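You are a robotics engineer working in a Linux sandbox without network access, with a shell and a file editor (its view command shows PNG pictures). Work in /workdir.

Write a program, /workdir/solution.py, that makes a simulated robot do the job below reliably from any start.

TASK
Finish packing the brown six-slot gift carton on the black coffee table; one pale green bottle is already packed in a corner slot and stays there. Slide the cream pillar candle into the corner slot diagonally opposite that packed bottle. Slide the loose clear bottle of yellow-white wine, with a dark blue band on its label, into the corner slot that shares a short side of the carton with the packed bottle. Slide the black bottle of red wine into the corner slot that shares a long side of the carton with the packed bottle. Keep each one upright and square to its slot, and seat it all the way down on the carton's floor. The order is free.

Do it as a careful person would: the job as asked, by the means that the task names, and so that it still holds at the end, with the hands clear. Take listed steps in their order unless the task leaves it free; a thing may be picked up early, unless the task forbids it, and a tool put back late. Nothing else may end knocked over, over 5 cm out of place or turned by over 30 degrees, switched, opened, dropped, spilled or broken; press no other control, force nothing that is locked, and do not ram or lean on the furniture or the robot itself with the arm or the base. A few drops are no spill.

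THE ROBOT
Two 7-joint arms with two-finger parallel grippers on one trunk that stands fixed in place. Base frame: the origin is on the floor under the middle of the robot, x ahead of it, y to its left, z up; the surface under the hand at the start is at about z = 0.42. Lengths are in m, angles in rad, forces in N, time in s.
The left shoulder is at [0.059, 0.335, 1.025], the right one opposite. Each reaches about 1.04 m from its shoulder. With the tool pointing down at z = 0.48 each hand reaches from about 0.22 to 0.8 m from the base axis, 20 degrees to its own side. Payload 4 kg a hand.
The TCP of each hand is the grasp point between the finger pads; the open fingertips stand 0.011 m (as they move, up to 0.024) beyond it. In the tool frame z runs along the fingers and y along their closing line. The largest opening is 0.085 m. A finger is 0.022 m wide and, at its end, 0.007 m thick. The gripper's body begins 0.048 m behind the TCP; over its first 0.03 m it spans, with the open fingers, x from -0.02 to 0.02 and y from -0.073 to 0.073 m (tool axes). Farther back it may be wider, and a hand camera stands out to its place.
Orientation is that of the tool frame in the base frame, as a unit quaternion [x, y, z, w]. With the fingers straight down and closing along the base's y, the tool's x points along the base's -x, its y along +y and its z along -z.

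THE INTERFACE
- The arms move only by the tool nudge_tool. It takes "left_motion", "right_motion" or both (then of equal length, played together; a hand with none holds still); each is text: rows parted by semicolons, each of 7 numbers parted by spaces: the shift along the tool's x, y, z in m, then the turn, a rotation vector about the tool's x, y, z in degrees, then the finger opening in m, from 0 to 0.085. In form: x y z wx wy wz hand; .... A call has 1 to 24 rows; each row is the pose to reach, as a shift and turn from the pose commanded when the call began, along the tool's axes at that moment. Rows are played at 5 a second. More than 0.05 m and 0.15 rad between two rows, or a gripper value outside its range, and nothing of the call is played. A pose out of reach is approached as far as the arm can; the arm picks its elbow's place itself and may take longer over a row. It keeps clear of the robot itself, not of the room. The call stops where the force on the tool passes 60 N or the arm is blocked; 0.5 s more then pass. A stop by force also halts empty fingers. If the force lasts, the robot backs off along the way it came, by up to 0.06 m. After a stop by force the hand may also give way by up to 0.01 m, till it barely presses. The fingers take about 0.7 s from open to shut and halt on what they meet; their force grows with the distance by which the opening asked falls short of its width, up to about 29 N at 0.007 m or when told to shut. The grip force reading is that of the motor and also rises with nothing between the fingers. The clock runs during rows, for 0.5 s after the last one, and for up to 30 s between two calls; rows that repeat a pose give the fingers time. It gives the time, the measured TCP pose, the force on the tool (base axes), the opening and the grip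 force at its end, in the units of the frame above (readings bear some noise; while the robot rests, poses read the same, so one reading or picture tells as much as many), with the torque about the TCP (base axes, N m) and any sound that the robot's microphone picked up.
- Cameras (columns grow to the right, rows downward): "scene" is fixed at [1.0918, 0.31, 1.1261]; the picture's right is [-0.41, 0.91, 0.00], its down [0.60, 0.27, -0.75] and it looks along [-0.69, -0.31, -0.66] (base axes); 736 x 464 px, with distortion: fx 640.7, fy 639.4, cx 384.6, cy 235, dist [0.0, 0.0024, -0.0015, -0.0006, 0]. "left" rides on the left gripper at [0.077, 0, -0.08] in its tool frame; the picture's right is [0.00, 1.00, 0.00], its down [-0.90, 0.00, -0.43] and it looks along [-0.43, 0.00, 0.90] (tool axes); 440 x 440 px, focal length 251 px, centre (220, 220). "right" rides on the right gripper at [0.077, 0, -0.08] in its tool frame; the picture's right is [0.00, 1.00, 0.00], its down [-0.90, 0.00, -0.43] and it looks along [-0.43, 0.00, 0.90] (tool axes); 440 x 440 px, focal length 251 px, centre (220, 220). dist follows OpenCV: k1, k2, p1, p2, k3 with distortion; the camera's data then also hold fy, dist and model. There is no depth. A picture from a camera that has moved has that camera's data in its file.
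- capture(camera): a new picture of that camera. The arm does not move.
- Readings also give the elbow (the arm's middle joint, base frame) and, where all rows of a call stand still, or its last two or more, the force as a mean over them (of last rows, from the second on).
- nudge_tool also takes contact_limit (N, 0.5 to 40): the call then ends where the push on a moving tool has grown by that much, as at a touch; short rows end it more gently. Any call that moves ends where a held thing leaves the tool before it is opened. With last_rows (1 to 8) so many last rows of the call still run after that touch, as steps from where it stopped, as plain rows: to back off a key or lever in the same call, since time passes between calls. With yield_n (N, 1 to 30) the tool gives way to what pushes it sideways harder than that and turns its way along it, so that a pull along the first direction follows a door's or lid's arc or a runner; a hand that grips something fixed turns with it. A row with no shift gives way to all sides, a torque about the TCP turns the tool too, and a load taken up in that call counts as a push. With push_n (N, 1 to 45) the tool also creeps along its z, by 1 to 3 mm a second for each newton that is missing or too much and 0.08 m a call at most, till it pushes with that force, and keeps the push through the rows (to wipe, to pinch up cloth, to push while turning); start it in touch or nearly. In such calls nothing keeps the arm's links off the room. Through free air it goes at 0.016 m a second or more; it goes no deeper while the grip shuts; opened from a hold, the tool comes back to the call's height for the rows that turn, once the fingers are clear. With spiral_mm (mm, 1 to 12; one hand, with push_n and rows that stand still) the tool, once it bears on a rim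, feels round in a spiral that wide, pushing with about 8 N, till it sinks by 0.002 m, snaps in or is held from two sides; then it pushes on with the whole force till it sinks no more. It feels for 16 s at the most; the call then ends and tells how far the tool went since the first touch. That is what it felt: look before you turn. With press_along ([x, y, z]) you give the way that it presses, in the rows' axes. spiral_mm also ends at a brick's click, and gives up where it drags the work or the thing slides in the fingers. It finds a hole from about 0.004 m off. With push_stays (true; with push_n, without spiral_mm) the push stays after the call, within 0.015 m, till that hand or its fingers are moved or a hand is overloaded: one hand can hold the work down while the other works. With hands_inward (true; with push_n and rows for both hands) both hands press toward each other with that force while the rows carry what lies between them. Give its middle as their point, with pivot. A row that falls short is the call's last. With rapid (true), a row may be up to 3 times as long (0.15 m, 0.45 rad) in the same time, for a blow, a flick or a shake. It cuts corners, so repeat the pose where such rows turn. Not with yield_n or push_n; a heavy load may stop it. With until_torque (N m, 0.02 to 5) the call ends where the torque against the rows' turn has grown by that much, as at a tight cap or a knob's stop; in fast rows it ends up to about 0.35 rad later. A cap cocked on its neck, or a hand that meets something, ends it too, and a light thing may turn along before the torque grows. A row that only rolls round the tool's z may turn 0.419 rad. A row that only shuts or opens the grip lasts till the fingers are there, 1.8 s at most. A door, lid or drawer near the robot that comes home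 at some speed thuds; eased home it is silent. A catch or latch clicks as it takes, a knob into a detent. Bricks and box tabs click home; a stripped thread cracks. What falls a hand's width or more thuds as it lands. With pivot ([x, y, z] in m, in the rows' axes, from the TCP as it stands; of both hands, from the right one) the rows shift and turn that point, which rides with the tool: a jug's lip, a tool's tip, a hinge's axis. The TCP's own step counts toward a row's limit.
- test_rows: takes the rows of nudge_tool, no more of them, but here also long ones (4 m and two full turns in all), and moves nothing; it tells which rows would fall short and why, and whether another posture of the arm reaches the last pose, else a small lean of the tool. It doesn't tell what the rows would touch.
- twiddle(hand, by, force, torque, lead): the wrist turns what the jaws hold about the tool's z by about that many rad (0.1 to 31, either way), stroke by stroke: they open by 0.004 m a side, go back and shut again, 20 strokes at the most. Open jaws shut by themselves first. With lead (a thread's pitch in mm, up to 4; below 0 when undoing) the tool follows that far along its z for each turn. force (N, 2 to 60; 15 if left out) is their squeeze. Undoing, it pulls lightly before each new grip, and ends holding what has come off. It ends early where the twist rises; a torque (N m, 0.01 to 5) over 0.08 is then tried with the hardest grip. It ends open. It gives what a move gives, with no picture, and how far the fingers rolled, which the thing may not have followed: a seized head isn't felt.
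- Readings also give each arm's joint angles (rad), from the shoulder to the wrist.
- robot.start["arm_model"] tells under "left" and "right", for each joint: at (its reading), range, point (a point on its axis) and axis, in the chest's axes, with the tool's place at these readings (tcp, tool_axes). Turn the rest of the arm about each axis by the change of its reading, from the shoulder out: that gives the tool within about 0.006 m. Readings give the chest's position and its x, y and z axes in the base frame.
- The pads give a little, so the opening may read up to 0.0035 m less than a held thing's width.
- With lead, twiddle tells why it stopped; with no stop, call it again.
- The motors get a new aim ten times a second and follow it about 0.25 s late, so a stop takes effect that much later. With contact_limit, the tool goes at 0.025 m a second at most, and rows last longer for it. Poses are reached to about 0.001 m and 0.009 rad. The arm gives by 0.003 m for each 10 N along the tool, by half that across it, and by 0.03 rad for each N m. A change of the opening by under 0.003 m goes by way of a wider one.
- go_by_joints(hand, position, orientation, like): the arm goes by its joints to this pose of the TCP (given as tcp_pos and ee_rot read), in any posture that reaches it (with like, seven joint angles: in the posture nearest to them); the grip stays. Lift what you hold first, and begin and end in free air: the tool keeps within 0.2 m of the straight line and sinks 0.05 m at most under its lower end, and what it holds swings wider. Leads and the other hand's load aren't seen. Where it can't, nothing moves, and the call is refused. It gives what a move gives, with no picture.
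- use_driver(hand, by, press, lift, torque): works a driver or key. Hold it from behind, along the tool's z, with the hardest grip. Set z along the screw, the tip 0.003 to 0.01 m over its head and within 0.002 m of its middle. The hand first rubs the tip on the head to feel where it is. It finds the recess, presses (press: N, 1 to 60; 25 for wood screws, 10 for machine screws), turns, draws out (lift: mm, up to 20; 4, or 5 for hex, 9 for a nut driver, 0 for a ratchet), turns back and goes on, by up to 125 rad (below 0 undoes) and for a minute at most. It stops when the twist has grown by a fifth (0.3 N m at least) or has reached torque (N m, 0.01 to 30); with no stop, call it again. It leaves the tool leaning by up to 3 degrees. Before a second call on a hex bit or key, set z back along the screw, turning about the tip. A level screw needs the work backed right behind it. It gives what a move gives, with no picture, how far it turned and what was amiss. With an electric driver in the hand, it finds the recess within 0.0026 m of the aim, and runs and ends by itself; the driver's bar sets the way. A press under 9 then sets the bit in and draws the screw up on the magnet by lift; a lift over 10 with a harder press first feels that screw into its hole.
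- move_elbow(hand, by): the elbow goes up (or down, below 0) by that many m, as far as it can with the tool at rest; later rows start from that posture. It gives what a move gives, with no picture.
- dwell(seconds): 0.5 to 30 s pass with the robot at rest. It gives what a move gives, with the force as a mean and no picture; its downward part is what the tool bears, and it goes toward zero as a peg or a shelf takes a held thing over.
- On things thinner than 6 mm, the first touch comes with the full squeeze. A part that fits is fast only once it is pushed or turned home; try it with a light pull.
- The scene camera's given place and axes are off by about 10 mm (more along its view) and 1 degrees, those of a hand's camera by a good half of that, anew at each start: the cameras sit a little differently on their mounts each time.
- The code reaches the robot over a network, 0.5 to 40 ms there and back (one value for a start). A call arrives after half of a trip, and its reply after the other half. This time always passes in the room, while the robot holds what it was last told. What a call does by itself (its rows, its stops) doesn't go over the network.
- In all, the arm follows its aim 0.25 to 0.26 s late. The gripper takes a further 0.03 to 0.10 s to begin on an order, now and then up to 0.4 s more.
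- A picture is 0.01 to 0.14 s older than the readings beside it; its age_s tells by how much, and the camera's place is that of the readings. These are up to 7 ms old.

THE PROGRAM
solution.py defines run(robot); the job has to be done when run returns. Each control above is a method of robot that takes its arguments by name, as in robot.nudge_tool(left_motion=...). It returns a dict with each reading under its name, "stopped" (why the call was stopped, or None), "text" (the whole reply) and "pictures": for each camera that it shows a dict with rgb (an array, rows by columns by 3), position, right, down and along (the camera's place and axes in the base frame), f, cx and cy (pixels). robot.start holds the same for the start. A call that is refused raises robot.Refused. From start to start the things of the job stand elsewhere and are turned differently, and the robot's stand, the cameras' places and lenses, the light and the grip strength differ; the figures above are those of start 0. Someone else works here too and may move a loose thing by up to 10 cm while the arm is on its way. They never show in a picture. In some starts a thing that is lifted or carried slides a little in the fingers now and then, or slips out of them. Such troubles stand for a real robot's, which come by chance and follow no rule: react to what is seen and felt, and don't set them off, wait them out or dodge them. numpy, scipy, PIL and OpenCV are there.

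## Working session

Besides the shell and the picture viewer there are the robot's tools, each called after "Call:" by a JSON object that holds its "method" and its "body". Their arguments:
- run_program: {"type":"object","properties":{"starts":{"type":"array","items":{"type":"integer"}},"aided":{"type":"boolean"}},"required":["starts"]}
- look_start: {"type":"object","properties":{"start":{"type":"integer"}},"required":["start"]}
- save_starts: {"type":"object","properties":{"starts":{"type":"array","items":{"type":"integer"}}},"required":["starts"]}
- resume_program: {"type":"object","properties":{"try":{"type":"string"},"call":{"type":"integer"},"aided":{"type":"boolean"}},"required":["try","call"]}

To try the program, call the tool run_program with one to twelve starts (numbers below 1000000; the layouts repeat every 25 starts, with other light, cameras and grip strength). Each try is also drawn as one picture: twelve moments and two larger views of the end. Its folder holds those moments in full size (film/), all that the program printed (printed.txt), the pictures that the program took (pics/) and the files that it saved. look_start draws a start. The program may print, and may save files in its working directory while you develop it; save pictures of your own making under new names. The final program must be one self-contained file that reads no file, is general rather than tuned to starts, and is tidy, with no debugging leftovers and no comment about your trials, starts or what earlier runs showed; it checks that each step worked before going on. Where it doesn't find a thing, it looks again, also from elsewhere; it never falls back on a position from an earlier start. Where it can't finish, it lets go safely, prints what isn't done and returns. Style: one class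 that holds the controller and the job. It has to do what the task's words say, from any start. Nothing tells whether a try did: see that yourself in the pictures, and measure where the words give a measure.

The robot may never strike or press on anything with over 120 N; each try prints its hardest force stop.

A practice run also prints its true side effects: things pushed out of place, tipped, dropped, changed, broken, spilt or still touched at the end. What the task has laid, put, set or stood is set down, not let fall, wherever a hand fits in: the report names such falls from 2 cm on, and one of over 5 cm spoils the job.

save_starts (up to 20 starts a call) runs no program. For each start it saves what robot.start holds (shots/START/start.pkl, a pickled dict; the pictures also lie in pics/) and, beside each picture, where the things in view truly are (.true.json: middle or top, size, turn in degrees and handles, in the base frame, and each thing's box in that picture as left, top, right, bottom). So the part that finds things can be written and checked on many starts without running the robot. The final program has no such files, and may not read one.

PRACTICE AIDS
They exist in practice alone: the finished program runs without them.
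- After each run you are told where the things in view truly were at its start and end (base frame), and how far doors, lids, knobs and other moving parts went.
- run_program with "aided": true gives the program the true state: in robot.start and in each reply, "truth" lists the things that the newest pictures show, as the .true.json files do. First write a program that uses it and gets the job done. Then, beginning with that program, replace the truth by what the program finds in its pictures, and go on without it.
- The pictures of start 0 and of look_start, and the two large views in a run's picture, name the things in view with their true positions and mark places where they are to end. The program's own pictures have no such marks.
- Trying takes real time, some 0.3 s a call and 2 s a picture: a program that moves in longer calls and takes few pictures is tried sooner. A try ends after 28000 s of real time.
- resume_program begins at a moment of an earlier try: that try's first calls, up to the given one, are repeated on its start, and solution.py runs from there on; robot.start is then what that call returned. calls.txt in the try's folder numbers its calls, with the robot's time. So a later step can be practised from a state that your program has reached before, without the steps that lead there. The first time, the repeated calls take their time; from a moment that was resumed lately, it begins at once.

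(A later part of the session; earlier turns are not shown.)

View /workdir/runs/020_start223623/film.png

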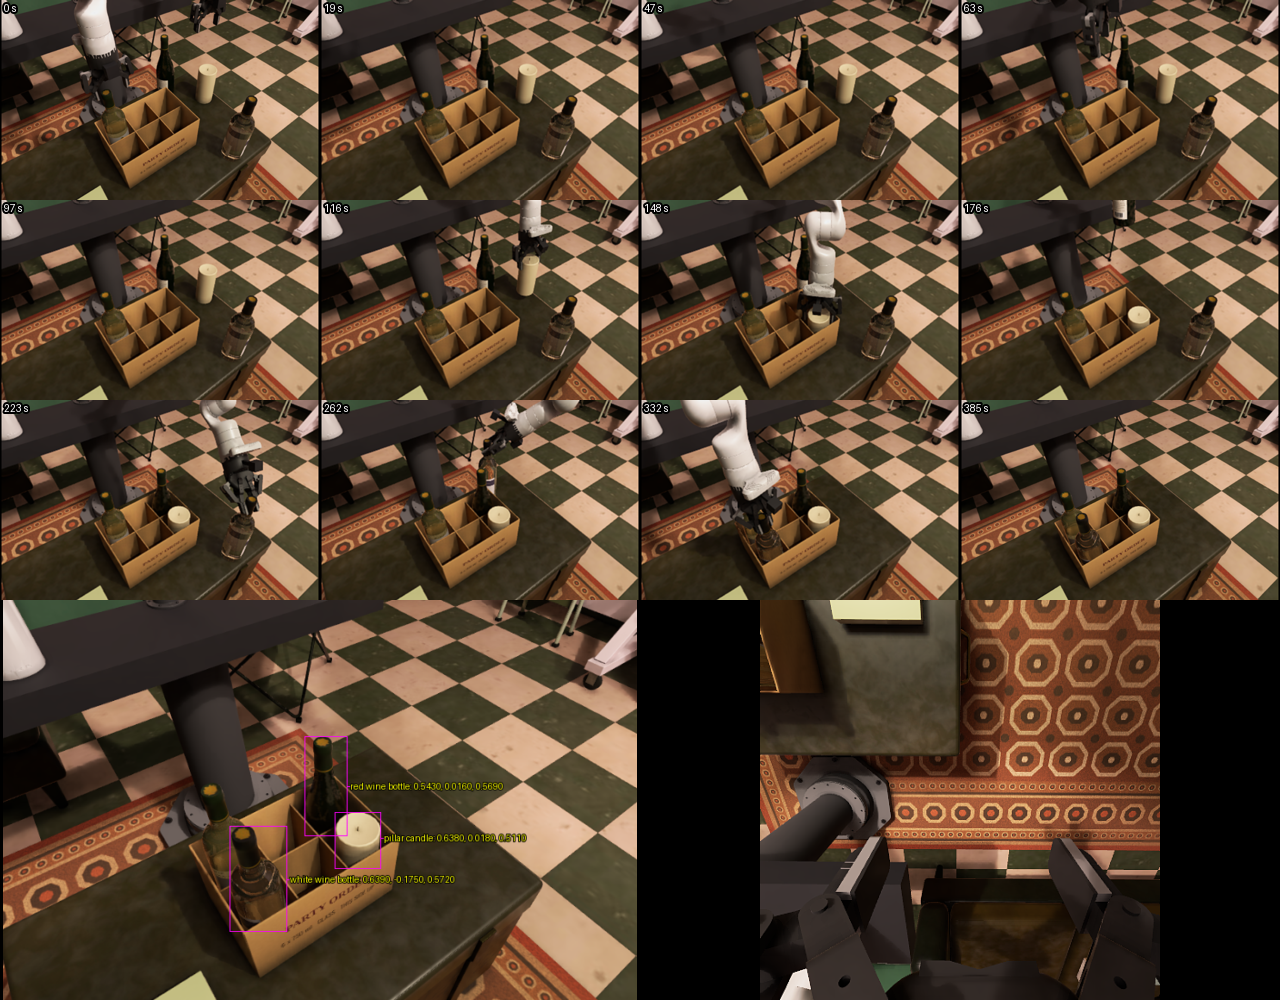

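View /workdir/pics/final_ends2.png

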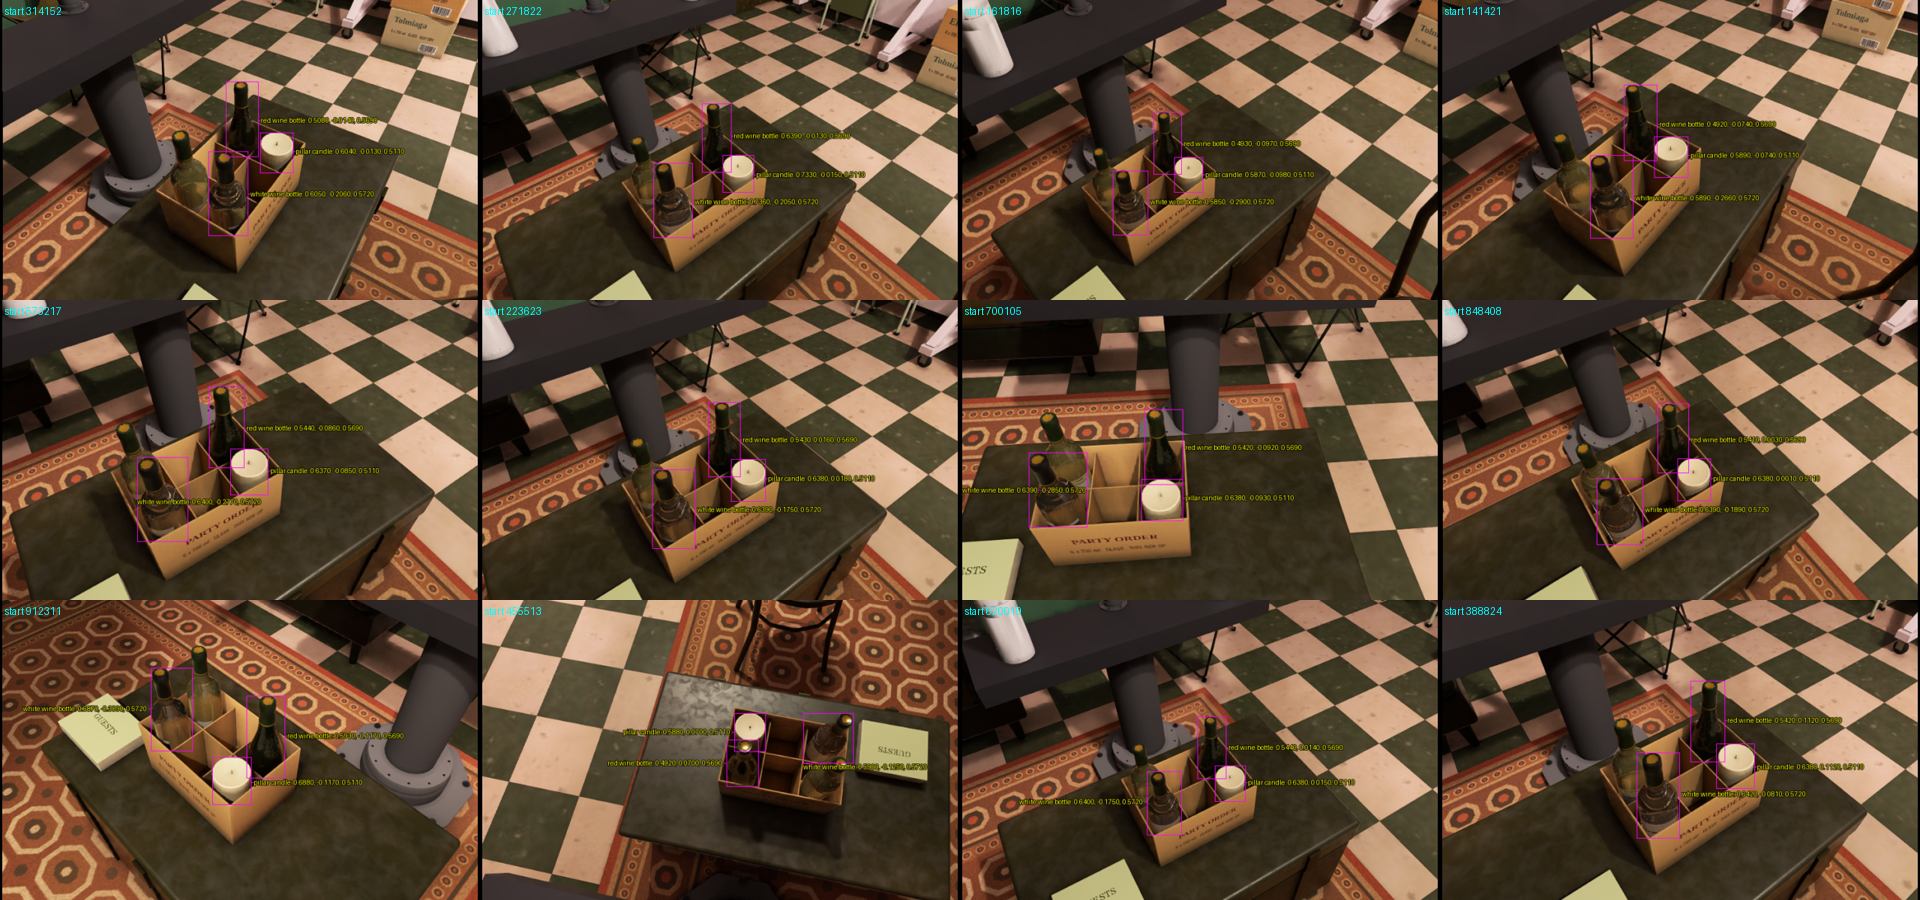

